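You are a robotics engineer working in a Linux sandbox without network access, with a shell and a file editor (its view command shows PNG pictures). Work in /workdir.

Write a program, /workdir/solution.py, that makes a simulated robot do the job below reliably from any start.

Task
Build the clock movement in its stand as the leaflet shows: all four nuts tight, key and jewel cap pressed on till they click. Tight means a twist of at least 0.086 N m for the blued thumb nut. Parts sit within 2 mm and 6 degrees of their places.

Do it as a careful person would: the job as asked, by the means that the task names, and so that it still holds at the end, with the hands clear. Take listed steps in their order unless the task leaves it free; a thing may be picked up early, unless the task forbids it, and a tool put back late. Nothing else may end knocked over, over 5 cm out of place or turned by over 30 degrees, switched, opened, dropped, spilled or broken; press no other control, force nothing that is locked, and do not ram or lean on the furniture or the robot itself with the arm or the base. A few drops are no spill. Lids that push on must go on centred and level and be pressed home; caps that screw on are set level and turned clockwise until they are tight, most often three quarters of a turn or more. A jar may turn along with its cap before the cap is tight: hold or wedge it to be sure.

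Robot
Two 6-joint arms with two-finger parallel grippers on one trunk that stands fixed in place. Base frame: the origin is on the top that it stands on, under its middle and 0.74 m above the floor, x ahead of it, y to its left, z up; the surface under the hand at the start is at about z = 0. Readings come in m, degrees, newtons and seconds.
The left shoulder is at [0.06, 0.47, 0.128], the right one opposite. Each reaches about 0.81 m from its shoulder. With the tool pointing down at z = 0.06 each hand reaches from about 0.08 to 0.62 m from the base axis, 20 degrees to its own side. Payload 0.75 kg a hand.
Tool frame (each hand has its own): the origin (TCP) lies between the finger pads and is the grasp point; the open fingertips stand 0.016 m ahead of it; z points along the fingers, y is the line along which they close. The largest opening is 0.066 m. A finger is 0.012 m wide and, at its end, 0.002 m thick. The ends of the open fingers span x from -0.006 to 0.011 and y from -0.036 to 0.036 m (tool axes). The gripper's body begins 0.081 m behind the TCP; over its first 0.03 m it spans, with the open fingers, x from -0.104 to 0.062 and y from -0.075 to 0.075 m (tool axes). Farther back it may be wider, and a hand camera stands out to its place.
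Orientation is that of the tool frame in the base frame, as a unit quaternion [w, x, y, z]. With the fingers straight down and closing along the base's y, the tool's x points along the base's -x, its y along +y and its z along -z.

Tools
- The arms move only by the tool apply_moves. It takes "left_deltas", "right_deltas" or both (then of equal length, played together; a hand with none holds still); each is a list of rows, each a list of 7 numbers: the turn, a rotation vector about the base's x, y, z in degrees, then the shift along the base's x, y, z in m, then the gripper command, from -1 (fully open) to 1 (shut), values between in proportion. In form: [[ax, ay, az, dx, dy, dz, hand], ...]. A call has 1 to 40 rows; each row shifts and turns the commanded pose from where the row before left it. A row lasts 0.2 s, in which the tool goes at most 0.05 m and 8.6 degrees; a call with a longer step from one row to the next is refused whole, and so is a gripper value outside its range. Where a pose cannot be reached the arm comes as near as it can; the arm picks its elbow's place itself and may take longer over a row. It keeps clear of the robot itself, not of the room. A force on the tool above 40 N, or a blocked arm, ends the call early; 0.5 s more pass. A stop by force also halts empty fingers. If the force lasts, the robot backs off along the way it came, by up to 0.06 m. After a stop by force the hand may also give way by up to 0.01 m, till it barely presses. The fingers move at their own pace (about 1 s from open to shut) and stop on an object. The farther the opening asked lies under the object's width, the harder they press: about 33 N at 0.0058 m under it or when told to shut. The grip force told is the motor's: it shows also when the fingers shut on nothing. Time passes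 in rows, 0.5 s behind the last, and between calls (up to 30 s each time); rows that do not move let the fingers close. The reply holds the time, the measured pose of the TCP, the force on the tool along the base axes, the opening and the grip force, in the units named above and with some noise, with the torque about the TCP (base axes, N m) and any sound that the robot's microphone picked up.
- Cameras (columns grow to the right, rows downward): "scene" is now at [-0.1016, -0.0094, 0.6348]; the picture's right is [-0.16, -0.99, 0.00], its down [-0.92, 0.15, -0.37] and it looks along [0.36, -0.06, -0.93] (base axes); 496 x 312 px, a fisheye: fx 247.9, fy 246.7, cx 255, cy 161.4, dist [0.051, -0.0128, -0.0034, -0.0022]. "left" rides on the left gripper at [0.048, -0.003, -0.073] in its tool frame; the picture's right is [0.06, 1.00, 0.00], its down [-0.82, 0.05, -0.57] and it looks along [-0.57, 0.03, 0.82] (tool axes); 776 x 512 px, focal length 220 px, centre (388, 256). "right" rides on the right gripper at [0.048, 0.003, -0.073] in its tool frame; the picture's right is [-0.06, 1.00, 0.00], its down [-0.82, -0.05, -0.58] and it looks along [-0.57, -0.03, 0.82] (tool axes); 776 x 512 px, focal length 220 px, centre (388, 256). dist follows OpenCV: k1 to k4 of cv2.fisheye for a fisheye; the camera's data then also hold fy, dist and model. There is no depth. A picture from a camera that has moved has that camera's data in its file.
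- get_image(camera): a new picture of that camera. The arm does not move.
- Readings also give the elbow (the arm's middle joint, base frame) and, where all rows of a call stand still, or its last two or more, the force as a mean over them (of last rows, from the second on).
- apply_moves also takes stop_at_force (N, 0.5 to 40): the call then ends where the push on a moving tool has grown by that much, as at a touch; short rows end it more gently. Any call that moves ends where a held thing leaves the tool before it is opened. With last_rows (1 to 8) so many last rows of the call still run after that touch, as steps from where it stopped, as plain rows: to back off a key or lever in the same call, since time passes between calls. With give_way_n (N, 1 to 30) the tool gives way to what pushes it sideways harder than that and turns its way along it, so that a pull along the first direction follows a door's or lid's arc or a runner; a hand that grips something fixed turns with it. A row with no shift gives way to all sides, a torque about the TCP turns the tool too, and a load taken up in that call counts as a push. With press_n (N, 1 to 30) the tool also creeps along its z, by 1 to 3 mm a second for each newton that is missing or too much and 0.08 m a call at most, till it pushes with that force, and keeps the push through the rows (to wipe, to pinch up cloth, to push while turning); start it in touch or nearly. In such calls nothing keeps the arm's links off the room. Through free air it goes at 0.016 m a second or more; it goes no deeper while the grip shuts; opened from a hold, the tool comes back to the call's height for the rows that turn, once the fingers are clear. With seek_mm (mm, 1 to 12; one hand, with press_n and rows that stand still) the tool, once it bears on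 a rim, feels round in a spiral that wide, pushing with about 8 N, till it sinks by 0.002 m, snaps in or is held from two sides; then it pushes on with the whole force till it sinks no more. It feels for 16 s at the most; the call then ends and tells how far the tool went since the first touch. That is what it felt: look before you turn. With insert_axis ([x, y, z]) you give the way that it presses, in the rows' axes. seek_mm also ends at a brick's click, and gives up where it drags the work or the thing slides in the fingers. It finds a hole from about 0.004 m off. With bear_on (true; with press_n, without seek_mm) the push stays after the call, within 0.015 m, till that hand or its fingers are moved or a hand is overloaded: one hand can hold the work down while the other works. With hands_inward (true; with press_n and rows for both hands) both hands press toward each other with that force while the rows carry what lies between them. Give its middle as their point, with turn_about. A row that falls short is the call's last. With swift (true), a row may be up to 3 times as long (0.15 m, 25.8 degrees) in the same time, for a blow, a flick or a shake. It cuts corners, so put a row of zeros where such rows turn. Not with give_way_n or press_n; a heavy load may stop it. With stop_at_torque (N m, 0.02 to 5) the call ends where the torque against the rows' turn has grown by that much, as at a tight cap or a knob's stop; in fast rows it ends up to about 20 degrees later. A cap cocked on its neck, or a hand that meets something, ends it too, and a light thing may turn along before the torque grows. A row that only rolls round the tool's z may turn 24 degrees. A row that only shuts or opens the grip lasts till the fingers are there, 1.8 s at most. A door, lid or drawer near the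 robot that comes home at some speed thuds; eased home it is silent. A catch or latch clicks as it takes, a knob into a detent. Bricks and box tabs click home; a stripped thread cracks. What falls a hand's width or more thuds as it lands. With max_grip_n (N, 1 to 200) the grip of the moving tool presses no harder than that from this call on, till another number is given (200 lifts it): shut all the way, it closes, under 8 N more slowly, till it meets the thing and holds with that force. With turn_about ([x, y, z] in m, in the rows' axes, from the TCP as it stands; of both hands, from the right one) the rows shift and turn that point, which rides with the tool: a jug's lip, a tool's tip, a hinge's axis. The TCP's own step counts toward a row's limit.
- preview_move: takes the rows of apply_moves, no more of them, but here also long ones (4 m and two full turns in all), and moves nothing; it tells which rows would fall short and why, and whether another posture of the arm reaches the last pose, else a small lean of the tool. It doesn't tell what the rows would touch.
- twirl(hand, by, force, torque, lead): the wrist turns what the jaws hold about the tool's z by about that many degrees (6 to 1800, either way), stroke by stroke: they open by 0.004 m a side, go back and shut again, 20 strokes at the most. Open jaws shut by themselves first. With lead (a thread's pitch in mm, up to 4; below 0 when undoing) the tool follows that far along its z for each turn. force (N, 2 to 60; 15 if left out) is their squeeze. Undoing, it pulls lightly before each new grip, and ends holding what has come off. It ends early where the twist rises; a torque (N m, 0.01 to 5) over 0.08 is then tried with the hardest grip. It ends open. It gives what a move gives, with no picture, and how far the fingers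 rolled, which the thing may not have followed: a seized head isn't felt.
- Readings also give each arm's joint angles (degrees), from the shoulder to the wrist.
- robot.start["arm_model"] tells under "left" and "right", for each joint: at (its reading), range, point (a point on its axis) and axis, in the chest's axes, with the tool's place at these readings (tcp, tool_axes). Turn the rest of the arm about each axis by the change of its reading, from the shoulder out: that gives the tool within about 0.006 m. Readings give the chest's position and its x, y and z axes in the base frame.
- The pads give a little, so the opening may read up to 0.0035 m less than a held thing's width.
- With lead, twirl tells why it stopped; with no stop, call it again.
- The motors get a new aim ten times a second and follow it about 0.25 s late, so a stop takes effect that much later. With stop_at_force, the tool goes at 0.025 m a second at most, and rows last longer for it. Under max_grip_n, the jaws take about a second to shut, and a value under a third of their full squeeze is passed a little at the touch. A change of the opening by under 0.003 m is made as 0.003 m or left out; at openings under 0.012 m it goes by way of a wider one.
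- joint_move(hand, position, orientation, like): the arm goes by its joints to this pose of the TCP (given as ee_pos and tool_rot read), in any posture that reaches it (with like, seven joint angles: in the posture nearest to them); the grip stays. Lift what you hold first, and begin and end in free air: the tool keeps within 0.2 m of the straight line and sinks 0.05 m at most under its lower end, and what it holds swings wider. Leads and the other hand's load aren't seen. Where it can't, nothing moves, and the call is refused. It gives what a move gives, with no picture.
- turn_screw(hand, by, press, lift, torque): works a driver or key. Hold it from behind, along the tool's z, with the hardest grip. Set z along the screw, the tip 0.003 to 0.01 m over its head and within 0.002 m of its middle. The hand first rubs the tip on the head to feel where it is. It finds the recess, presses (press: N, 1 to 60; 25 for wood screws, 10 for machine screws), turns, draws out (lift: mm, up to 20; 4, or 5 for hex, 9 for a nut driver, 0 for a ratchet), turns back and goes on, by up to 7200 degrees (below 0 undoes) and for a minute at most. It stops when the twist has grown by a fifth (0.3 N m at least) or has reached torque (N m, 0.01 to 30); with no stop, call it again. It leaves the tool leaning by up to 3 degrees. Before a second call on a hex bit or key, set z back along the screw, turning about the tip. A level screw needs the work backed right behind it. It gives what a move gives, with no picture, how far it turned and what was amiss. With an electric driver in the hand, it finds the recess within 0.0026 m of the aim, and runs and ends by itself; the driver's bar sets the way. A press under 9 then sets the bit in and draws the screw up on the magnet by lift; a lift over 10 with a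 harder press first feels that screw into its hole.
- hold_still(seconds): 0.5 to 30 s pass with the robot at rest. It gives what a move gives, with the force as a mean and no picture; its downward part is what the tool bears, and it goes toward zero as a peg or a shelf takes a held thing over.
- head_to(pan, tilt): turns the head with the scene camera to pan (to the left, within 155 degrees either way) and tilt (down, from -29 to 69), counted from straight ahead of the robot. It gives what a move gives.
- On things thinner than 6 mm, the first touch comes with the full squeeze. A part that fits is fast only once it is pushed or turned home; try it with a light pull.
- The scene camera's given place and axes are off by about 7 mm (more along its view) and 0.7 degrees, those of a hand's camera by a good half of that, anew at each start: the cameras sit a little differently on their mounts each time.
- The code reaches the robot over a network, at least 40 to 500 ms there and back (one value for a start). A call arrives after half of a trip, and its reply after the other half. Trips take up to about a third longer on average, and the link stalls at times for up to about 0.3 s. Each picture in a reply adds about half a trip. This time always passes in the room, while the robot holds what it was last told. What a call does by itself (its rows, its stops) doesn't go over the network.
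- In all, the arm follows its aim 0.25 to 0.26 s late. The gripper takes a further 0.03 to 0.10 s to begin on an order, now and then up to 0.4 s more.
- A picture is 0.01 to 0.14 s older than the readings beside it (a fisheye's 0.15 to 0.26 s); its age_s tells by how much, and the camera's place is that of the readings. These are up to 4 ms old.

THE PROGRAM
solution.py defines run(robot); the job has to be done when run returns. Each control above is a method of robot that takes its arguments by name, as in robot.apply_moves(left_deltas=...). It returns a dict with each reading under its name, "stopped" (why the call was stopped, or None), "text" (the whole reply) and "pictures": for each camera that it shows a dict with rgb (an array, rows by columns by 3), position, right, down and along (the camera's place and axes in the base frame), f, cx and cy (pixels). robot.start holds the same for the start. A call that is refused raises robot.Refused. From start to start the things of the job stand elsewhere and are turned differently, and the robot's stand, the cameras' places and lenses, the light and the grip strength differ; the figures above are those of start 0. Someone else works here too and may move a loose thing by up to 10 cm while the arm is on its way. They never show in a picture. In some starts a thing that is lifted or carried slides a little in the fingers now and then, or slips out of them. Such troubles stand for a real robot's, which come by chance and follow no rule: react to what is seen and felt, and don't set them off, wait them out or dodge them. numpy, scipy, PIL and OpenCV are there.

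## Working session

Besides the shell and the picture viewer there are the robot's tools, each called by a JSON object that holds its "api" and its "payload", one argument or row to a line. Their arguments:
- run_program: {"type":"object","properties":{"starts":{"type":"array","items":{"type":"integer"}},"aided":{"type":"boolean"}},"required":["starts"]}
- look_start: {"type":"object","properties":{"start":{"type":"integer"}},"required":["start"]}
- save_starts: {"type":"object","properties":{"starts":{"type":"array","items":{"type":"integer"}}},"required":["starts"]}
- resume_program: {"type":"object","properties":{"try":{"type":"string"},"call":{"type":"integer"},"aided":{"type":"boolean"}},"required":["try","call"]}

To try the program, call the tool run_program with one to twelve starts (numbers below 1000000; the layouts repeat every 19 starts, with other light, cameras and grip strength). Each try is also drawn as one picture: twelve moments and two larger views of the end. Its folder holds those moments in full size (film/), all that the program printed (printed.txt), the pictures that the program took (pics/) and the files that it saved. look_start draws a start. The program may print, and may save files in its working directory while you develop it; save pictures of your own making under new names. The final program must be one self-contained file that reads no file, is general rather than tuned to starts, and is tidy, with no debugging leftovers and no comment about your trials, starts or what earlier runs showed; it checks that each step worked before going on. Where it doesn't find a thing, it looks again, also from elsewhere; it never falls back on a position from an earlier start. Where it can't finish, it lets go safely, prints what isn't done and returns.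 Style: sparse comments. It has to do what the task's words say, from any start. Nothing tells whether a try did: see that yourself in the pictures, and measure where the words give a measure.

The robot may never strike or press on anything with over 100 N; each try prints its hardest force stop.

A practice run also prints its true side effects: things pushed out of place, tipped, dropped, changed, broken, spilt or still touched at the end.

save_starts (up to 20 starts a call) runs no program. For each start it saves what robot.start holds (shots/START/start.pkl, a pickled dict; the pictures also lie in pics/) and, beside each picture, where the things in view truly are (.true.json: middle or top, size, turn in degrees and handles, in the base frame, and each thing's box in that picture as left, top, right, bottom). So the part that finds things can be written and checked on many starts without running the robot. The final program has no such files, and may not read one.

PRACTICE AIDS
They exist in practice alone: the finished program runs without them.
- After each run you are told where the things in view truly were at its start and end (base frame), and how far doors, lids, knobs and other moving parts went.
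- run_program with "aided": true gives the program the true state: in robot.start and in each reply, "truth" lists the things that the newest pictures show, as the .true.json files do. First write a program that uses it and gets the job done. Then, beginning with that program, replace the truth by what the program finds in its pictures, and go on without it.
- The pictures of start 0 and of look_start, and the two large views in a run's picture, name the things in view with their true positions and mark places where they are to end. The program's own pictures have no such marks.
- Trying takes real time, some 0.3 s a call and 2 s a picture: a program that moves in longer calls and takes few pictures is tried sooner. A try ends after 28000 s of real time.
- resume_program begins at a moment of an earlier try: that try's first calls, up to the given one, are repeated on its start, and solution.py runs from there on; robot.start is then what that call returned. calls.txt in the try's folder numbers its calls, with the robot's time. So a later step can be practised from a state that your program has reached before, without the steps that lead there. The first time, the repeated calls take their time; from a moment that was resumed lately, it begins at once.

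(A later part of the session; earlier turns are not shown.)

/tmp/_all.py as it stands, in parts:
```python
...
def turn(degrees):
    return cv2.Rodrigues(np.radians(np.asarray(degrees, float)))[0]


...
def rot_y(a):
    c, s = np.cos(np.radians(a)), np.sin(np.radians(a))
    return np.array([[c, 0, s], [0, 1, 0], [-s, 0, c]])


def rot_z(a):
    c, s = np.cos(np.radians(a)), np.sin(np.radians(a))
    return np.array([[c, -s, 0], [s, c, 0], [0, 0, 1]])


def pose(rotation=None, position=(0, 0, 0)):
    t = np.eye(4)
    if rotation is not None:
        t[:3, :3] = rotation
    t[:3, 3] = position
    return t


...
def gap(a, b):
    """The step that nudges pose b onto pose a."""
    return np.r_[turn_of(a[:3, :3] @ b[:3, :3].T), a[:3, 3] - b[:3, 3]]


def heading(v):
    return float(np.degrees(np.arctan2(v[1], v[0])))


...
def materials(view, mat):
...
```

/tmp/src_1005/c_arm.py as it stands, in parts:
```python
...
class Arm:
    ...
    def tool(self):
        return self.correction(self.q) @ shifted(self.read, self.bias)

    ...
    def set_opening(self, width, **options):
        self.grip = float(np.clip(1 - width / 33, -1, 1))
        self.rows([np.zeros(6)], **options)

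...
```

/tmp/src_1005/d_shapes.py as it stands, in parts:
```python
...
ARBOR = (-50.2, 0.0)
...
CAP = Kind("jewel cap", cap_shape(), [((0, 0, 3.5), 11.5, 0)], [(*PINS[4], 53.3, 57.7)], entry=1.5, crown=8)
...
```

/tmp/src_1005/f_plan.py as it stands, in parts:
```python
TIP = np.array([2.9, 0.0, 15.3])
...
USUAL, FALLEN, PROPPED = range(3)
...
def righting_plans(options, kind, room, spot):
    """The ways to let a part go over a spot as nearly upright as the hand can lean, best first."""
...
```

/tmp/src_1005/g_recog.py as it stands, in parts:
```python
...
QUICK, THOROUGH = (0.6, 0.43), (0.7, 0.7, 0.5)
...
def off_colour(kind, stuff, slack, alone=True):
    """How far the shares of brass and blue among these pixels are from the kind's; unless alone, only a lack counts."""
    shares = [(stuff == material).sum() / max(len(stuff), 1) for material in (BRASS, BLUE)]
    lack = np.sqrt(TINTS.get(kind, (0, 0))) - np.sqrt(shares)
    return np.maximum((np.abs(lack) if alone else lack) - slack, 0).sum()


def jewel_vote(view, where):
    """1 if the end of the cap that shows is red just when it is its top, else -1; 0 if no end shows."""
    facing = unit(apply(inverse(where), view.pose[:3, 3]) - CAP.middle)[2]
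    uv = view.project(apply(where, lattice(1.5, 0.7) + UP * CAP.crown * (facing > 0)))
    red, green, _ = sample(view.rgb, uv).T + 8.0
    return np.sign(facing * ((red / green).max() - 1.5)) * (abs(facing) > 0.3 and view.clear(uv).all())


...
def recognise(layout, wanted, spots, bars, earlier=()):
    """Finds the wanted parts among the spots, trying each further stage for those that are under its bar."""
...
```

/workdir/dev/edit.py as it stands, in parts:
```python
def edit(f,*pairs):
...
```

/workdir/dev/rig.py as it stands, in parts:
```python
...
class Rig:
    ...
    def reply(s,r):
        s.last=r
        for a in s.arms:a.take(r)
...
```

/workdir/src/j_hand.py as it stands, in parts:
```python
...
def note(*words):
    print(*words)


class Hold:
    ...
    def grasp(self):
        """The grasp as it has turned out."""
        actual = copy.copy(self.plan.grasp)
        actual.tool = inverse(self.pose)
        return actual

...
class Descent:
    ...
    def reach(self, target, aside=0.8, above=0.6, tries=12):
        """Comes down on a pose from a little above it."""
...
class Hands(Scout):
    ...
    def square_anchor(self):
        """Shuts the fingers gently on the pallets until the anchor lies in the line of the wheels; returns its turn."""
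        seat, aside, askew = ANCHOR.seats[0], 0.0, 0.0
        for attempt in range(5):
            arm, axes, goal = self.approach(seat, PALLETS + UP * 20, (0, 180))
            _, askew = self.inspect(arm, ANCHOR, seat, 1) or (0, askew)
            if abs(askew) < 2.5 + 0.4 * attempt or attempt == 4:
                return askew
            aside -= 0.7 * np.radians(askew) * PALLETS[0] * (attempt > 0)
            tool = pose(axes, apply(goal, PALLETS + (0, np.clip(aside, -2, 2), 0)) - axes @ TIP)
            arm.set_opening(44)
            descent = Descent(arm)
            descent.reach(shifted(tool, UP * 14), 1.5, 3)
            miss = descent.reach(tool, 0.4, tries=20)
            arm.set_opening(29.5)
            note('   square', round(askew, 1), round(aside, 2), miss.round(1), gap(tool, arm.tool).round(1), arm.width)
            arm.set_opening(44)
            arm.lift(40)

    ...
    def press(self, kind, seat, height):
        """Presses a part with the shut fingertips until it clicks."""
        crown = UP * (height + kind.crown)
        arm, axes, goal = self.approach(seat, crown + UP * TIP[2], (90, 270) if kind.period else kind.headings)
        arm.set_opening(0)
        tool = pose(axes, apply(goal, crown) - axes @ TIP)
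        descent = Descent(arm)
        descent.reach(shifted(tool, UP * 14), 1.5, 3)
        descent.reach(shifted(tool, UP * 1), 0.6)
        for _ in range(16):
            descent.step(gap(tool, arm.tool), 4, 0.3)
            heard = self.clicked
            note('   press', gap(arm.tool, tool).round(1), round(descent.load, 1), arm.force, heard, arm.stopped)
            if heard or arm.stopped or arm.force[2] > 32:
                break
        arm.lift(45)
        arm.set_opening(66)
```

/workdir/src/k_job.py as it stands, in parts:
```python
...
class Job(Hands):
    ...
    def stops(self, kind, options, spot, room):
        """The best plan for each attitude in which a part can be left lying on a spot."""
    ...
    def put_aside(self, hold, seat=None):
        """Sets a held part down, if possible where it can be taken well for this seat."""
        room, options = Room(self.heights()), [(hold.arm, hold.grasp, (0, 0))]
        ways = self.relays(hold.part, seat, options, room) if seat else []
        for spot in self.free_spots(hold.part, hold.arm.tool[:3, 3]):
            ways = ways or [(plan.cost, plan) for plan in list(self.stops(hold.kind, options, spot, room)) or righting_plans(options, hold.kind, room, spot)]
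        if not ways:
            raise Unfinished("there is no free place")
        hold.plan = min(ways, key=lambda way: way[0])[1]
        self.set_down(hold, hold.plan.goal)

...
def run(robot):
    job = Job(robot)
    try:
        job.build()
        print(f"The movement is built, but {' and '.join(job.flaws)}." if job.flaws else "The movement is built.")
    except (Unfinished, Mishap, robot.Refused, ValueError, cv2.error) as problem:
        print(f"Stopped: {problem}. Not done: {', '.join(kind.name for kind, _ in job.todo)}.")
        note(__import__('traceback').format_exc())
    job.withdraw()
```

```bash
cd /workdir; cat src/h_bench.py src/i_scout.py | grep -v "note("
```

```text
STILL = np.zeros(6)
TRAVEL, CARRY = 165.0, 105.0
HAND = np.vstack([BODY, finger_points(66)[::3], finger_points(0)[::3]])


def aimed(arm, point, axes, distance, row=140):
    """The tool's pose that shows a point at this distance and picture row."""
    ray = arm.lens[:3, :3] @ unit([0, (row - 256) / 220, 1])
    return pose(axes, np.array(point, float) - axes @ (arm.lens[:3, 3] + distance * ray))


def assembly(steps):
    """The plate's shape with these parts on their seats."""
    shape = PLATE
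    for kind, seat in steps:
        shape = shape.joined(kind.shape, seat[:3], 0.5 * (kind in (*BRIDGES, NUT)))
    return shape


class Bench:
    """Both arms, their calibration and the plate."""

    def __init__(self, robot):
        self.robot = robot
        self.arms = [Arm(robot, name, self.take) for name in ("right", "left")]
        self.calibration = Calibration(self.arms)
        self.done, self.built, self.works, self.sounds = [], PLATE, STAND, ""
        self.parts, self.ground = [], fine(FIXED)

    def take(self, reply):
        self.sounds += str(reply.get("heard") or "")
        for arm in self.arms:
            arm.take(reply)

    @property
    def plate(self):
        return self.calibration.plate

    @property
    def clicked(self):
        return "snap" in self.sounds or "click" in self.sounds

    def other(self, arm):
        return self.arms[arm is self.arms[0]]

    def park(self, arm):
        home = pose(hand_axes(40 * arm.side), (290, -340 * arm.side, 230))
        if norm(gap(home, arm.tool)[3:]) > 40:
            self.travel(arm, home)

    def heights(self, without=None, ground=None):
        heights = stamp((self.ground if ground is None else ground).copy(), apply(self.plate, self.works))
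        for part in self.parts:
            if part is not without:
                stamp(heights, part.cloud())
        return heights

    def headroom(self, more=0):
        """A function that tells how far a hand at a pose is above everything near it."""
        heights = cv2.dilate(np.maximum(self.heights(), more), np.ones((31, 31)))

        def above(tool):
            points = apply(tool, HAND)
            return (points[:, 2] - heights[cells(points)]).min()
        return above

    def travel(self, arm, target, level=TRAVEL, margin=10, speed=40):
        """Rises, crosses over on a way that is free and comes down on the target."""
        here, above, routes = arm.tool, self.headroom(), []
        for detour, top in itertools.product((False, True), np.arange(level, 260, 25)):
            rise, sink = ([arm.raised(tool, z) for z in np.arange(top, tool[2, 3] + 5, -25)] for tool in (here, target))
            via = [pose(hand_axes(55 * arm.side), (240, -190 * arm.side, top))] * detour
            stops = [(rise + [here])[0], *via, (sink + [target])[0]]
            crossing = [tool for leg in zip(stops, stops[1:]) for tool in arm.arc(*leg)]
            tight = sum(above(tool) < margin for tool in crossing)
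            routes.append((tight + 1.5 * detour, len(routes), [*rise[::-1], *crossing, *sink[1:], target]))
            if not tight:
                break
        return arm.go(*min(routes)[2], speed=speed, within=14)

    def look(self, arm):
        arm.rows([STILL] * 2)
        return arm.look()

    def see_plate(self, view):
        """The plate's fit to this view, the prior that it was made with, and whether it can be trusted."""
        expected = self.calibration.expected(view)
        cover = np.linalg.inv(expected)
        doubt = np.sqrt(np.diag(cover)[3:].sum())
        prior, rough, starts = expected / 25, [], [self.plate]
        if doubt > 2:
            offsets, wide = lattice(min(3 * doubt, 15), 1.5), (0,) if doubt < 8 else (-1, 0, 1)
            for step, yaw, rise in itertools.product(lattice(min(3 * doubt, 85), 20), wide, wide):
                likely = cover[:, 3:5] @ np.linalg.solve(cover[3:5, 3:5], step[:2])
                where = nudged(self.plate, likely + [0, 0, 4 * yaw, 0, 0, 12 * rise])
                scores = scan(PLATE_RIM, [view], where, offsets)
                rough.append((scores.max(), shifted(where, offsets[scores.argmax()])))
            rough.sort(key=lambda pair: -pair[0])
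            for _, where in rough[:1 if doubt < 8 else 30]:
                starts += [where, fit(PLATE_RIM, [view], where, prior, self.plate, (10, 7, 5, 3, 2)).pose]
        found = max((fit(self.built, [view], where, prior, self.plate) for where in starts), key=lambda f: f.score)
        return found, prior, found.score > (0.38 if doubt < 8 else 0.5) and found.seen > 0.1

    def learn_from(self, view):
        """Improves the calibration and returns the plate's pose as this view has it, or None."""
        found, prior, trusted = self.see_plate(view)
        if not trusted:
            return None
        seen = inverse(view.pose) @ found.pose
        self.calibration.add_plate(view, found, prior)
        self.calibration.solve()
        return view.arm.place(view).pose @ seen

    def plate_looks(self, arm):
        middle = self.plate[:3, 3] + UP * 10
        ahead = heading(middle - shoulder(arm.side))
        for yaw, pitch, roll, distance, row in itertools.product((-70, -35, 0, 35, 70), (-15, 5, 25, 40), (-20, 0, 20),
                                                                 (150, 190, 240), (100, 150)):
            tool = aimed(arm, middle, hand_axes(ahead + yaw, pitch, roll), distance, row)
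            q = joints_for(arm.side, tool, 585)
            if q is not None and q[4] > 25 and abs(q[3]) < 70 and tool[2, 3] > 125 and (tool @ arm.lens)[2, 3] > 135:
                yield tool

    def find_plate(self, arm, guesses=()):
        self.park(self.other(arm))
        for pan, tilt in ((0, 66), (20, 55), (-20, 55)):
            self.park(arm)
            self.take(self.robot.head_to(pan=pan, tilt=tilt))
            for guess in [*guesses, *plate_guesses(self.robot.get_image(camera="scene")["pictures"]["scene"])]:
                middle = guess[:3, 3]
                if not self.travel(arm, aimed(arm, middle, hand_axes(heading(middle - shoulder(arm.side)) - 40 * arm.side, 20), 210, 125)):
                    continue
                view, scores = self.look(arm), []
                ways = [guess @ pose(rot_z(half)) for half in (0, 180)]
                for way in ways:
                    self.calibration.restart(way)
                    scores.append(self.see_plate(view)[0].score)
                self.calibration.restart(ways[np.argmax(scores)])
                if self.learn_from(view) is not None:
                    return
        raise Unfinished("the plate was not found")

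    def calibrate(self):
        """Learns the arms' errors and the plate's pose; returns the views it took."""
        views = []
        for arm in self.arms:
            self.park(arm)
            for _ in range(2):
                self.calibration.add_fingers(self.look(arm))
                self.calibration.solve()
        self.calibration.commit()
        self.find_plate(self.arms[0])
        for arm in self.arms:
            self.park(self.other(arm))
            looks, good = list(self.plate_looks(arm)), 0
            looks.sort(key=lambda tool: abs(tool[2, 3] - 170) + 200 * abs(tool[2, 2] + 0.92))
            for attempt in range(min(20, len(looks))):
                gains = [self.calibration.gain(arm, tool) for tool in (looks if good else looks[:1])]
                if self.travel(arm, looks.pop(int(np.argmax(gains))), 140):
                    view = self.look(arm)
                    views.append(view)
                    good += self.learn_from(view) is not None
                    if good < 4:
                        self.calibration.add_fingers(view)
                if good == 9:
                    break
            if good < 4:
                raise Unfinished(f"the {arm.name} arm could not be calibrated")
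            arm.mat = mat_colour([view for view in views if view.arm is arm])
        self.calibration.solve()
        self.calibration.commit()
        return [view.arm.place(view) for view in views]


class Unfinished(Exception):
    pass


class Mishap(Exception):
    pass


class Surprise(Mishap):
    """A part lies otherwise than it was thought to; its pose has been put right."""
class Scout(Bench):
    """Finding the loose parts."""

    layout = None

    def viewpoint(self, arm, spot, height, swivel, above):
        away = spot - shoulder(arm.side)
        for pitch in (20, 32, 5, -10, 42) if norm(away[:2]) > 230 else (-10, -20, 5):
            tool = aimed(arm, spot, hand_axes(heading(away) + swivel, pitch), height / np.cos(np.radians(pitch)), 105)
            for lift in (0, 25, 50):
                lifted = shifted(tool, UP * lift)
                q = joints_for(arm.side, lifted, 585)
                if q is not None and q[4] > 15 and above(lifted) > 25 and lifted[2, 3] > 80:
                    return lifted
        return None

    def look_at(self, sights, height):
        """Takes a picture of each (spot, swivel of the hand) with the nearer arm that can."""
        # A leaflet is open at its ends, so it reaches farther than it hides the mat.
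        above = self.headroom(cv2.dilate(fine(self.layout.tall), np.ones((1, 281))) if self.layout else 0)
        poses, views = {arm: [] for arm in self.arms}, []
        for spot, swivel in sights:
            for arm in sorted(self.arms, key=lambda arm: arm.side * spot[1]):
                tool = self.viewpoint(arm, spot * [1, 1, 0], height, swivel * arm.side, above)
                if tool is not None:
                    poses[arm].append(tool)
                    break
        for arm in sorted(self.arms, key=lambda arm: abs(arm.tool[1, 3])):
            while poses[arm]:
                self.park(self.other(arm))
                nearest = np.argmin([norm(gap(tool, arm.tool)) for tool in poses[arm]])
                if self.travel(arm, poses[arm].pop(nearest), 125):
                    views.append(self.look(arm))
        return views

    def bench_sights(self, turn_no):
        """Spots all over the bench; each further round looks from elsewhere."""
        swivel, shift = ((0, 0), (50, 45), (-50, -35))[turn_no % 3]
        spots = [np.array([x, y, 0]) for x in np.linspace(85, self.plate[0, 3] + 205, 4) - max(shift, 0) * 0.5
                 for y in np.linspace(-420, 420, 8) + shift]
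        spots = [spot for spot in spots if min(norm((spot - shoulder(side))[:2]) for side in (1, -1)) > 190]
        spots += [shoulder(side) + rot_z(side * angle)[:, 0] * 155 for side in (1, -1) for angle in (5, 38, 70, 100)]
        return [(spot, swivel) for spot in spots]

    def accept(self, parts, layout, wanted):
        for part in parts:
            wanted.remove(part.kind)
            self.parts.append(part)
            layout.explain(part)

    def identify(self, layout, wanted, bar):
        """Adds the wanted parts that the layout shows, after a closer look at the doubtful ones."""
        wanted, spots = list(wanted), layout.spots()
        for _ in range(3):
            found = recognise(layout, wanted, spots, QUICK)
            sure = [part for part in found if part.merit > SURE and part.stage == USUAL]
            doubts = [part.middle * [1, 1, 0] for part in found if part not in sure]
            doubts += [spot for spot in spots if len(found) < len(wanted) and not covers(found, spot)][:3]
            self.accept(sure, layout, wanted)
            for view in self.look_at(itertools.product(doubts, (-35, 35)), 150):
                layout.add(view)
            closer = [part for part in recognise(layout, wanted, doubts, THOROUGH, [part for part in found if part not in sure]) if part.merit > bar]
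                 [(p.kind.name, p.middle.round(), round(p.tilt), round(p.merit, 2)) for p in closer])
            self.accept(closer, layout, wanted)
            if not wanted or not doubts:
                break
            spots = [spot for spot in layout.spots() if all(norm(spot - doubt) > 15 for doubt in doubts)]

    def survey(self, wanted, turn_no, views, bar):
        """Maps the whole bench and finds all the wanted parts anew."""
        layout = Layout([*views, *self.look_at(self.bench_sights(turn_no), 195)], self.plate)
        self.parts, self.ground, self.layout = [], layout.bare(), layout
        self.identify(layout, wanted, bar)
        self.ground = layout.ground()
        layout.views = []

    def search(self, wanted, near):
        """Looks for parts round a place, among the known ones."""
        sights = [(near, 0)] + [(near + rot_z(angle)[:, 0] * 85, swivel) for angle, swivel in zip(range(0, 360, 72), (30, -30) * 3)]
        layout = Layout(self.look_at(sights, 185), self.plate, self.layout)
        known = list(self.parts)
        for part in known:
            layout.explain(part)
        self.identify(layout, wanted, FAIR - 0.08)
        for part in self.parts:
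            part.dropped |= part not in known
```

```bash
cd /workdir; grep -n "PROPPED\|\.text\b\|\.yaw\b\|yaw, self\|self.yaw" src/*.py dev/*.py | cut -c1-220; awk 'length>140' solution.py; grep -n -B2 -A8 "^class Grasp" src/f_plan.py
```

```text
src/c_arm.py:70:        self.stopped, self.text = reply.get("stopped"), reply.get("text", "")
src/f_plan.py:4:USUAL, FALLEN, PROPPED = range(3)
src/f_plan.py:107:        self.tool, self.yaw, self.pitch = pose(axes, self.point - axes @ TIP), yaw, pitch
src/k_job.py:68:        note(kind.name, 'at', part.middle.round(), 'tilt', round(part.tilt), plan.arm.name, plan.grasp.yaw, plan.grasp.pitch, 'cost', round(plan.cost, 1), 'direct' if direct else ('RELAY', plan.goal[:3, 3
dev/phys.py:29:def told(arm): return ' | '.join(l for l in arm.text.split('\n') if not l.startswith(('left','right','chest','head','time')))
KEY = Kind("winding key", key_shape(), [((0, 0, 11), 9.5, 0), ((0, 0, 4.5), 9.5, 0.5)], [(*ARBOR, 51, 62)], 180, (0, 90, 180, 270), crown=20.1)
    ((0, 0, 0), 52, 25), ((-5, 0, 0), 40, 600), *(((60, y, 0), *size) for y in (-470, 470) for size in ((108, 45), (75, 190))))]).astype(np.float32)
        rocked = [rot_y(k) @ way for k in (-3, 3)] + [turn(np.array(k) * 2) @ way for k in itertools.product((-1, 1), (-1, 0, 1), (0,)) if kind.period]
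        ways = [rot_y(tilt) @ rot_z(spin) for tilt in range(12, 180, 13) for spin in range(0, kind.period, 45 if abs(tilt - 90) > 60 else 30)]
            tint = off_colour(part.kind, view.materials[window][inner], 0.17) + 0.15 * (part.kind is CAP and jewel_vote(view, found.pose) < 0)
    candidates = [judged(layout, fitted(part.kind, best_views(layout.views, part.middle * [1, 1, 0]), part.pose, part.stage)) for part in earlier]
            closer = [part for part in recognise(layout, wanted, doubts, THOROUGH, [part for part in found if part not in sure]) if part.merit > bar]
            ways = ways or [(plan.cost, plan) for plan in list(self.stops(hold.kind, options, spot, room)) or righting_plans(options, hold.kind, room, spot)]
99-
100-
101:class Grasp:
102-    """A way to hold a kind of part: the tool's pose in the part's frame."""
103-
104-    def __init__(self, grip, yaw, pitch):
105-        self.point, self.width, self.cost = np.array(grip[0], float), grip[1], grip[2] + abs(pitch - 10) / 20 + 2 * (pitch > 40)
106-        axes = hand_axes(yaw, pitch)
107-        self.tool, self.yaw, self.pitch = pose(axes, self.point - axes @ TIP), yaw, pitch
108-
109-
```

```bash
cd /workdir; cat src/g_recog.py | grep -v "note("; head -20 src/a_geom.py
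```

```text
REST_TOP = 18.0
FAINT, FAIR, SURE = 0.2, 0.38, 0.5
QUICK, THOROUGH = (0.6, 0.43), (0.7, 0.7, 0.5)
AIRY = (*WHEELS, ANCHOR, STRAIGHT, RATCHET)
TINTS = {BARREL: (0.14, 0), LARGE: (0.3, 0), MEDIUM: (0.32, 0), SMALL: (0.32, 0), ANCHOR: (0, 0.18), PILLAR: (0.72, 0),
         NUT: (0, 0.75), BALANCE: (0.01, 0.07), CAP: (0, 0.72), KEY: (0.72, 0)}


@functools.lru_cache(None)
def resting_ways(kind):
    """The rotations in which a kind of part can lie on a level top."""
    solids = kind.shape.solids
    middles = np.array([np.array([x, y, (z0 + z1) / 2])[[0, 2, 1] if upright else [0, 1, 2]] for x, y, _, _, z0, z1, upright in solids])
    centre = np.average(middles, 0, (solids[:, 2] ** 2 - solids[:, 3].clip(0) ** 2) * (solids[:, 5] - solids[:, 4]))
    hull = ConvexHull(kind.cloud)
    corners, ways = kind.cloud[hull.vertices] - centre, []
    downs = hull.equations[:, :3]
    if not kind.period:
        downs = np.c_[np.hypot(downs[:, 0], downs[:, 1]), 0 * downs[:, 0], downs[:, 2]]
    heights = (downs @ corners.T).max(1)
    for down, height in sorted(zip(downs, heights), key=lambda pair: pair[1]):
        way = swing(down + [1e-4, 0, 0], -UP)
        twins = [down, down * [-1, -1, 1]] if kind.period == 180 else [down]
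        rocked = [rot_y(k) @ way for k in (-3, 3)] + [turn(np.array(k) * 2) @ way for k in itertools.product((-1, 1), (-1, 0, 1), (0,)) if kind.period]
        if all((corners @ -other[2]).max() > height for other in rocked) and \
                all(angle_between(twin, -other[2]) > 12 for twin in twins for other in ways):
            ways.append(way)
    return ways


def attitudes(kind, stage):
    """Rotations to try when looking for a part: as it usually stands, as it may have fallen, or propped up anyhow."""
    if stage == USUAL:
        way = rot_x(90) if kind is KEY else np.eye(3)
        return [rot_z(yaw) @ way for yaw in range(0, 360 if kind is KEY else kind.period, 10) or [0]]
    if stage == FALLEN:
        ways = resting_ways(kind) + [rot_y(tilt) for tilt in (15, 32) if not kind.period]
        ways += [turn(18 * rot_z(side)[0]) @ rot_x(90) for side in range(0, 360, 90) if kind is KEY]
    elif kind.period:
        ways = [rot_y(tilt) @ rot_z(spin) for tilt in range(12, 180, 13) for spin in range(0, kind.period, 45 if abs(tilt - 90) > 60 else 30)]
    else:
        ways = [rot_y(tilt) for tilt in range(45, 180, 12)]
    return [rot_z(yaw) @ way for way in ways for yaw in (range(0, 360, 15) if kind.period or abs(way[2, 2]) < 0.99 else [0])]


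def best_views(views, spot, count=4):
    ranked = []
    for view in views:
        uv = view.project(spot + lattice(12, 12) + UP * 14)
        far = norm(view.pose[:3, 3] - spot)
        if far < 380 and view.clear(uv).mean() > 0.7:
            at = uv.clip(0, view.size - 1).astype(int)
            ranked.append((far + 150 * (view.trust[at[:, 1], at[:, 0]] == 0).mean(), len(ranked), view))
    return [view for *_, view in sorted(ranked)[:count]]


def off_colour(kind, stuff, slack, alone=True):
    """How far the shares of brass and blue among these pixels are from the kind's; unless alone, only a lack counts."""
    shares = [(stuff == material).sum() / max(len(stuff), 1) for material in (BRASS, BLUE)]
    lack = np.sqrt(TINTS.get(kind, (0, 0))) - np.sqrt(shares)
    return np.maximum((np.abs(lack) if alone else lack) - slack, 0).sum()


def jewel_vote(view, where):
    """1 if the end of the cap that shows is red just when it is its top, else -1; 0 if no end shows."""
    facing = unit(apply(inverse(where), view.pose[:3, 3]) - CAP.middle)[2]
    uv = view.project(apply(where, lattice(1.5, 0.7) + UP * CAP.crown * (facing > 0)))
    red, green, _ = sample(view.rgb, uv).T + 8.0
    return np.sign(facing * ((red / green).max() - 1.5)) * (abs(facing) > 0.3 and view.clear(uv).all())


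def merit(part, views):
    """How well a part's edges, outline and colours agree with the views; about 0.5 to 0.8 for a true one."""
    scores, weights = [0.0], [0.01]
    for view in views:
        found = fit(part.kind.shape, [view], part.pose, spread(0.3, (2, 2, 0.5)), reaches=(3.5, 2.5, 1.5, 1.5))
        window, mask = silhouette(view, apply(found.pose, part.kind.cloud))
        odd, inner = view.odd[window], (mask > 0) & (view.materials[window] != UNSEEN)
        outer = (cv2.dilate(mask, np.ones((13, 13))) > cv2.dilate(mask, np.ones((7, 7)))) & (view.trust[window] > 0)
        if found.seen > 0.15 and view.clear(view.project(part.cloud()[::9])).mean() > 0.7:
            spill = odd[outer].sum() / (outer.sum() + 5) - 0.12 * (part.kind in BRIDGES)
            empty = max((0.55 if part.kind in AIRY else 0.85) - odd[inner].mean(), 0)
            tint = off_colour(part.kind, view.materials[window][inner], 0.17) + 0.15 * (part.kind is CAP and jewel_vote(view, found.pose) < 0)
            scores.append(found.score - 0.6 * max(spill, 0) - 0.7 * empty - tint)
            weights.append(norm(view.pose[:3, 3] - part.middle) ** -2 * 1e4)
    return np.average(scores, weights=weights)


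def filling(kind, views, where, offsets):
    """How much of the part, shifted by each of the offsets, falls on pixels that show some unknown thing."""
    points, shares = kind.cloud[::len(kind.cloud) // 60], []
    blue = (np.hypot(*points[:, :2].T) > 4.2)[:, None]
    for view in views:
        moved = view.project(where[:3, 3] + offsets) - view.project(where[:3, 3])
        u, v = np.int32(view.project(apply(where, points)) + 0.5 + moved[:, None]).clip(0, view.size - 1).T
        hits = view.odd[v, u] & (view.trust[v, u] > 0)
        shares.append((hits & ((view.materials[v, u] >= BLUE) == blue) if kind is ANCHOR else hits).mean(0))
    return np.mean(shares, 0)


def fitted(kind, views, where, stage):
    prior = spread((0.5, 0.5, 6), (5, 5, 1)) if stage == USUAL else spread(6, (5, 5, 2.5))
    part = Part(kind, fit(kind.shape, views, where, prior).pose, stage)
    part.merit = merit(part, views) - 0.02 * stage - 0.03 * (part.tilt > 150) - 0.03 * max(-4 - part.cloud()[:, 2].min(), 0)
    return part


def judged(layout, part):
    """The part, with less merit where other things lay before."""
    part.merit -= 0.15 * layout.clutter[coarse_cells(part.cloud())].mean()
    return part


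def match(kind, views, spot, levels, stage):
    """The part of this kind that fits best near a spot."""
    offsets, by_edges, by_bulk = lattice(9 + kind.radius / 2.5 + kind.height / 5 * (stage > USUAL), 1.5), [], []
    for axes, level in itertools.product(attitudes(kind, stage), levels):
        where = laid(kind, axes, spot, level)
        for some in (views[:3], views[:1]) if stage > USUAL or not kind.period else (views[:3],):
            scores, by_one = scan(kind.shape, some, where, offsets), stage > USUAL and len(some) == 1
            if by_one:
                scores += 0.8 * filling(kind, some, where, offsets)
            (by_bulk if by_one else by_edges).append((scores.max(), shifted(where, offsets[scores.argmax()])))
    starts = [where for _, where in sorted(by_edges, key=lambda start: -start[0])[:(2, 5, 20)[stage]]]
    for _, where in sorted(by_bulk, key=lambda start: -start[0])[:(0, 8, 25)[stage]]:
        depths = np.arange(-12, 13)[:, None] * unit(where[:3, 3] - views[0].pose[:3, 3])
        starts.append(shifted(where, depths[(scan(kind.shape, views, where, depths) + filling(kind, views, where, depths)).argmax()]))
    parts = [fitted(kind, views, where, stage) for where in starts]
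    chance = np.random.default_rng(0)
    for _ in range((0, 0, 8)[stage]):
        for part in sorted(parts, key=lambda part: -part.merit)[:6]:
            step = chance.normal(size=6) * (9, 9, 9, 2, 2, 2)
            where = part.pose @ pose(rot_x(180), 2 * kind.middle) if chance.random() < 0.2 else part.pose
            parts.append(fitted(kind, views, nudged(where @ pose(None, kind.middle), step) @ pose(None, -kind.middle), stage))
    return max(parts, key=lambda part: part.merit)


def matches(layout, spot, kinds, stage):
    views = best_views(layout.views, spot)
    floor, stuff = layout.level(spot + lattice(8 if stage == USUAL else 20, 8)), [np.zeros(0)]
    for view in views:
        near = covered(view, spot + box_points((-10, -10, floor.min()), (10, 10, 36), 40))
        stuff.append(view.materials[near & view.odd & (view.trust > 0)])
    stuff = np.concatenate(stuff)
    parts = [match(kind, views, spot, {*floor, *[REST_TOP] * (kind in BRIDGES and bool(floor.max()))}, stage)
             for kind in kinds if len(stuff) > 12 * len(views) * kind.radius / 5 > 0 and off_colour(kind, stuff, 0.38, len(kinds) > 1) == 0]
    parts = [part for part in parts if not any(other.kind is part.kind and overlap(part, other) for other in layout.known)]
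    return [judged(layout, part) for part in parts if part.middle[2] > PLATE_TOP - 5 or not layout.taken[coarse_cells(part.middle)]]


def evidence(shape, views, where, rival):
    """How clearly the views show those edges of a pose that its rival lacks."""
    total = count = 1e-6
    for view in views:
        keep, _, uv, normal, weight = view.outline(shape, where)
        others = view.outline(shape, rival)[2]
        if len(keep) and len(others):
            own = weight * (cKDTree(others).query(uv)[0] > 1.5)
            offset, clarity = view.nearest_edges(uv, normal, shape.rows[keep, 11], 1.5)
            total, count = total + (own * clarity * np.exp(-(offset / 0.8) ** 2)).sum(), count + own.sum()
    return total / count


def overturned(part, views):
    """The part's pose the other way up if the views speak for that, else None."""
    shape, offsets, fits = part.kind.shape, lattice(3.2, 0.8), []
    if part.kind is not CAP and (part.kind not in (BARREL, *BRIDGES, NUT, BALANCE, RATCHET) or abs(part.tilt - 90) < 50):
        return None
    for rise in (-3, 0, 3):
        where = shifted(part.pose @ pose(rot_x(180), 2 * part.kind.middle), UP * rise)
        fits.append(fit(shape, views, shifted(where, offsets[scan(shape, views, where, offsets).argmax()]), spread((1, 1, 4), (10, 10, 2))))
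    flipped = max(fits, key=lambda found: found.score).pose
    if part.kind is CAP:
        lead = sum(jewel_vote(view, part.pose) for view in views)
    else:
        # Undersides have fainter edges, and only a dropped part is likely to show one.
        lead = evidence(shape, views, part.pose, flipped) - evidence(shape, views, flipped, part.pose)
        lead -= (0.15 if part.dropped or part.tilt > 90 else -0.05) * np.sign(90 - part.tilt)
    return flipped if lead < 0 else None


def overlap(a, b):
    return norm((a.middle - b.middle)[:2]) < max(0.7 * max(a.kind.radius, b.kind.radius), 9) + 8 * (max(a.tilt, b.tilt) > 40)


def covers(parts, spot):
    return any(np.hypot(*(part.cloud() - spot)[:, :2].T).min() < 9 for part in parts)


def assign(candidates, wanted):
    """The best choice of candidates for the wanted kinds, with no two in one place."""
    groups = []
    for part in sorted((part for part in candidates if part.merit > FAINT), key=lambda part: -part.merit):
        home = next((group for group in groups if overlap(part, group[0])), None)
        groups.append([part]) if home is None else home.append(part)
    table = [[next((part for part in group if part.kind is kind), None) for kind in wanted] for group in groups]
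    gains = np.reshape([[part.merit - FAINT if part else 0 for part in row] for row in table], (len(groups), len(wanted)))
    return [table[i][j] for i, j in zip(*linear_sum_assignment(gains, maximize=True)) if table[i][j]]


def recognise(layout, wanted, spots, bars, earlier=()):
    """Finds the wanted parts among the spots, trying each further stage for those that are under its bar."""
    candidates = [judged(layout, fitted(part.kind, best_views(layout.views, part.middle * [1, 1, 0]), part.pose, part.stage)) for part in earlier]
    for (stage, bar), spot in itertools.product(enumerate(bars), spots):
        sure = [part for part in assign(candidates, wanted) if part.merit > bar]
        kinds = [kind for kind in ORDER if wanted.count(kind) > sum(part.kind is kind for part in sure)]
        if kinds and not covers(sure, spot):
            candidates += matches(layout, spot, kinds, stage)
    return assign(candidates, wanted)
import contextlib
import copy
import functools
import itertools

import cv2
import numpy as np
from scipy.optimize import linear_sum_assignment
from scipy.spatial import ConvexHull, cKDTree
from scipy.spatial.transform import Rotation

UP = np.array([0.0, 0.0, 1.0])
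DOWN = np.diag([-1.0, 1.0, -1.0])


def unit(v):
    v = np.asarray(v, float)
    return v / np.maximum(np.linalg.norm(v, axis=-1, keepdims=True), 1e-12)
```

```bash
cd /workdir/dev; grep -n -B3 "(0, 0, 0), 52, 25" ../src/*.py | cut -c1-200; python - <<'E'
from edit import edit
edit('c_arm.py',('self.stopped, self.text = reply.get("stopped"), reply.get("text", "")','self.stopped = reply.get("stopped")'))
edit('f_plan.py',("self.tool, self.yaw, self.pitch = pose(axes, self.point - axes @ TIP), yaw, pitch","self.tool, self.pitch = pose(axes, self.point - axes @ TIP), pitch"))
edit('k_job.py',("plan.grasp.yaw, plan.grasp.pitch","round(heading(plan.grasp.tool[:3, 1]) - 90) % 360, plan.grasp.pitch"),
("""            ways = ways or [(plan.cost, plan) for plan in list(self.stops(hold.kind, options, spot, room)) or righting_plans(options, hold.kind, room, spot)]
""","""            if not ways:
                found = list(self.stops(hold.kind, options, spot, room)) or righting_plans(options, hold.kind, room, spot)
                ways = [(plan.cost, plan) for plan in found]
"""),
("except (Unfinished, Mishap, robot.Refused, ValueError, cv2.error) as problem:","except Exception as problem:"))
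edit('h_bench.py',("for attempt in range(min(20, len(looks))):","for _ in range(min(20, len(looks))):"))
edit('j_hand.py',("miss = descent.reach(tool, 0.4, tries=20)\n            arm.set_opening(29.5)","descent.reach(tool, 0.4, tries=20)\n            arm.set_opening(29.5)"),
("round(aside, 2), miss.round(1), ","round(aside, 2), "),
("""            heard = self.clicked
            note('   press', gap(arm.tool, tool).round(1), round(descent.load, 1), arm.force, heard, arm.stopped)
            if heard or""","""            note('   press', gap(arm.tool, tool).round(1), round(descent.load, 1), arm.force, self.clicked, arm.stopped)
            if self.clicked or"""))
edit('g_recog.py',
("""        rocked = [rot_y(k) @ way for k in (-3, 3)] + [turn(np.array(k) * 2) @ way for k in itertools.product((-1, 1), (-1, 0, 1), (0,)) if kind.period]
""","""        rocked = [rot_y(k) @ way for k in (-3, 3)]
        rocked += [turn(np.array(k) * 2) @ way for k in itertools.product((-1, 1), (-1, 0, 1), (0,)) if kind.period]
"""),
("""for tilt in range(12, 180, 13) for spin in range(0, kind.period, 45 if abs(tilt - 90) > 60 else 30)]""","""for tilt in range(12, 180, 13)
                for spin in range(0, kind.period, 45 if abs(tilt - 90) > 60 else 30)]"""),
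("""            tint = off_colour(part.kind, view.materials[window][inner], 0.17) + 0.15 * (part.kind is CAP and jewel_vote(view, found.pose) < 0)
""","""            tint = off_colour(part.kind, view.materials[window][inner], 0.17)
            tint += 0.15 * (part.kind is CAP and jewel_vote(view, found.pose) < 0)
"""),
("""part.pose, part.stage)) for part in earlier]""","""part.pose, part.stage))
                  for part in earlier]"""),
("""    elif kind.period:
        ways = [rot_y(tilt) @ rot_z(spin)""","""    elif kind.period:
        ways = [rot_y(tilt) @ rot_z(spin)"""))
edit('i_scout.py',("""            closer = [part for part in recognise(layout, wanted, doubts, THOROUGH, [part for part in found if part not in sure]) if part.merit > bar]
""","""            unsure = [part for part in found if part not in sure]
            closer = [part for part in recognise(layout, wanted, doubts, THOROUGH, unsure) if part.merit > bar]
"""))
edit('d_shapes.py',("""[(*ARBOR, 51, 62)], 180, (0, 90, 180, 270), crown=20.1)""","""[(*ARBOR, 51, 62)],
           180, (0, 90, 180, 270), crown=20.1)"""))
E
grep -n "USUAL\|FALLEN" ../src/f_plan.py | head -3; sed -i 's/return " | ".join.*//' phys.py
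```

```text
../src/g_map.py-3-LEVELS = np.array([2, 5, 8, 11, 14, 17, 20, 24, 28, 32, 36, 40, 44])
../src/g_map.py-4-GRID = np.dstack(np.meshgrid(*(np.arange(n // CELL) * CELL + low for n, low in zip(MAP_SIZE, MAP_ORIGIN)), [0], indexing="ij"))
../src/g_map.py-5-FIXED = np.maximum.reduce([height * (np.linalg.norm(GRID - middle, axis=2) < radius) for middle, radius, height in (
../src/g_map.py:6:    ((0, 0, 0), 52, 25), ((-5, 0, 0), 40, 600), *(((60, y, 0), *size) for y in (-470, 470) for size in ((108, 45), (75, 190))))]).astype(np.float32)
4:USUAL, FALLEN, PROPPED = range(3)
48:    def __init__(self, kind, where, stage=USUAL):
```

```bash
cd /workdir/dev; python - <<'E'
from edit import edit
edit('g_map.py',("""    ((0, 0, 0), 52, 25), ((-5, 0, 0), 40, 600), *(((60, y, 0), *size) for y in (-470, 470) for size in ((108, 45), (75, 190))))]).astype(np.float32)""",
"""    ((0, 0, 0), 52, 25), ((-5, 0, 0), 40, 600),
    *(((60, y, 0), *size) for y in (-470, 470) for size in ((108, 45), (75, 190))))]).astype(np.float32)"""))
edit('f_plan.py',("USUAL, FALLEN, PROPPED = range(3)","USUAL, FALLEN = 0, 1"))
E
cd /workdir; python dev/build.py final; python dev/lint.py | head -5; cd dev; timeout 500 python -u smoke.py 3 2>&1 | tail -8 | cut -c1-200; cd ..; python dev/build.py final; cp -r src /tmp/src_1130
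```

```text
final 2569 lines
longest [140, 140, 140, 139, 136, 136, 135, 134, 134, 134, 134, 133] 0
['# Undersides have fainter edges, and only a dropped part is likely to show one.', '# A leaflet is open at its ends, so it reaches farther than it hides the mat.', '# Shutting fingers square the part and bring it to their middle.', '# The anchor is seen end on, so its lean shows only faintly.', '# The peg may have been under a finger, so the next grip goes elsewhere.', '# The key must not snap on before its turn has been checked.', '# A slender part can also go down beside its pin.', '# The pin holds it upright at any turn, which is put right afterwards.']
Trying again: the small wheel is not in the fingers.
Trying again: the pillar is not in the fingers.
Trying again: the pillar is not in the fingers.
Trying again: the thumb nut is not in the fingers.
done 914 []
final 2569 lines
```

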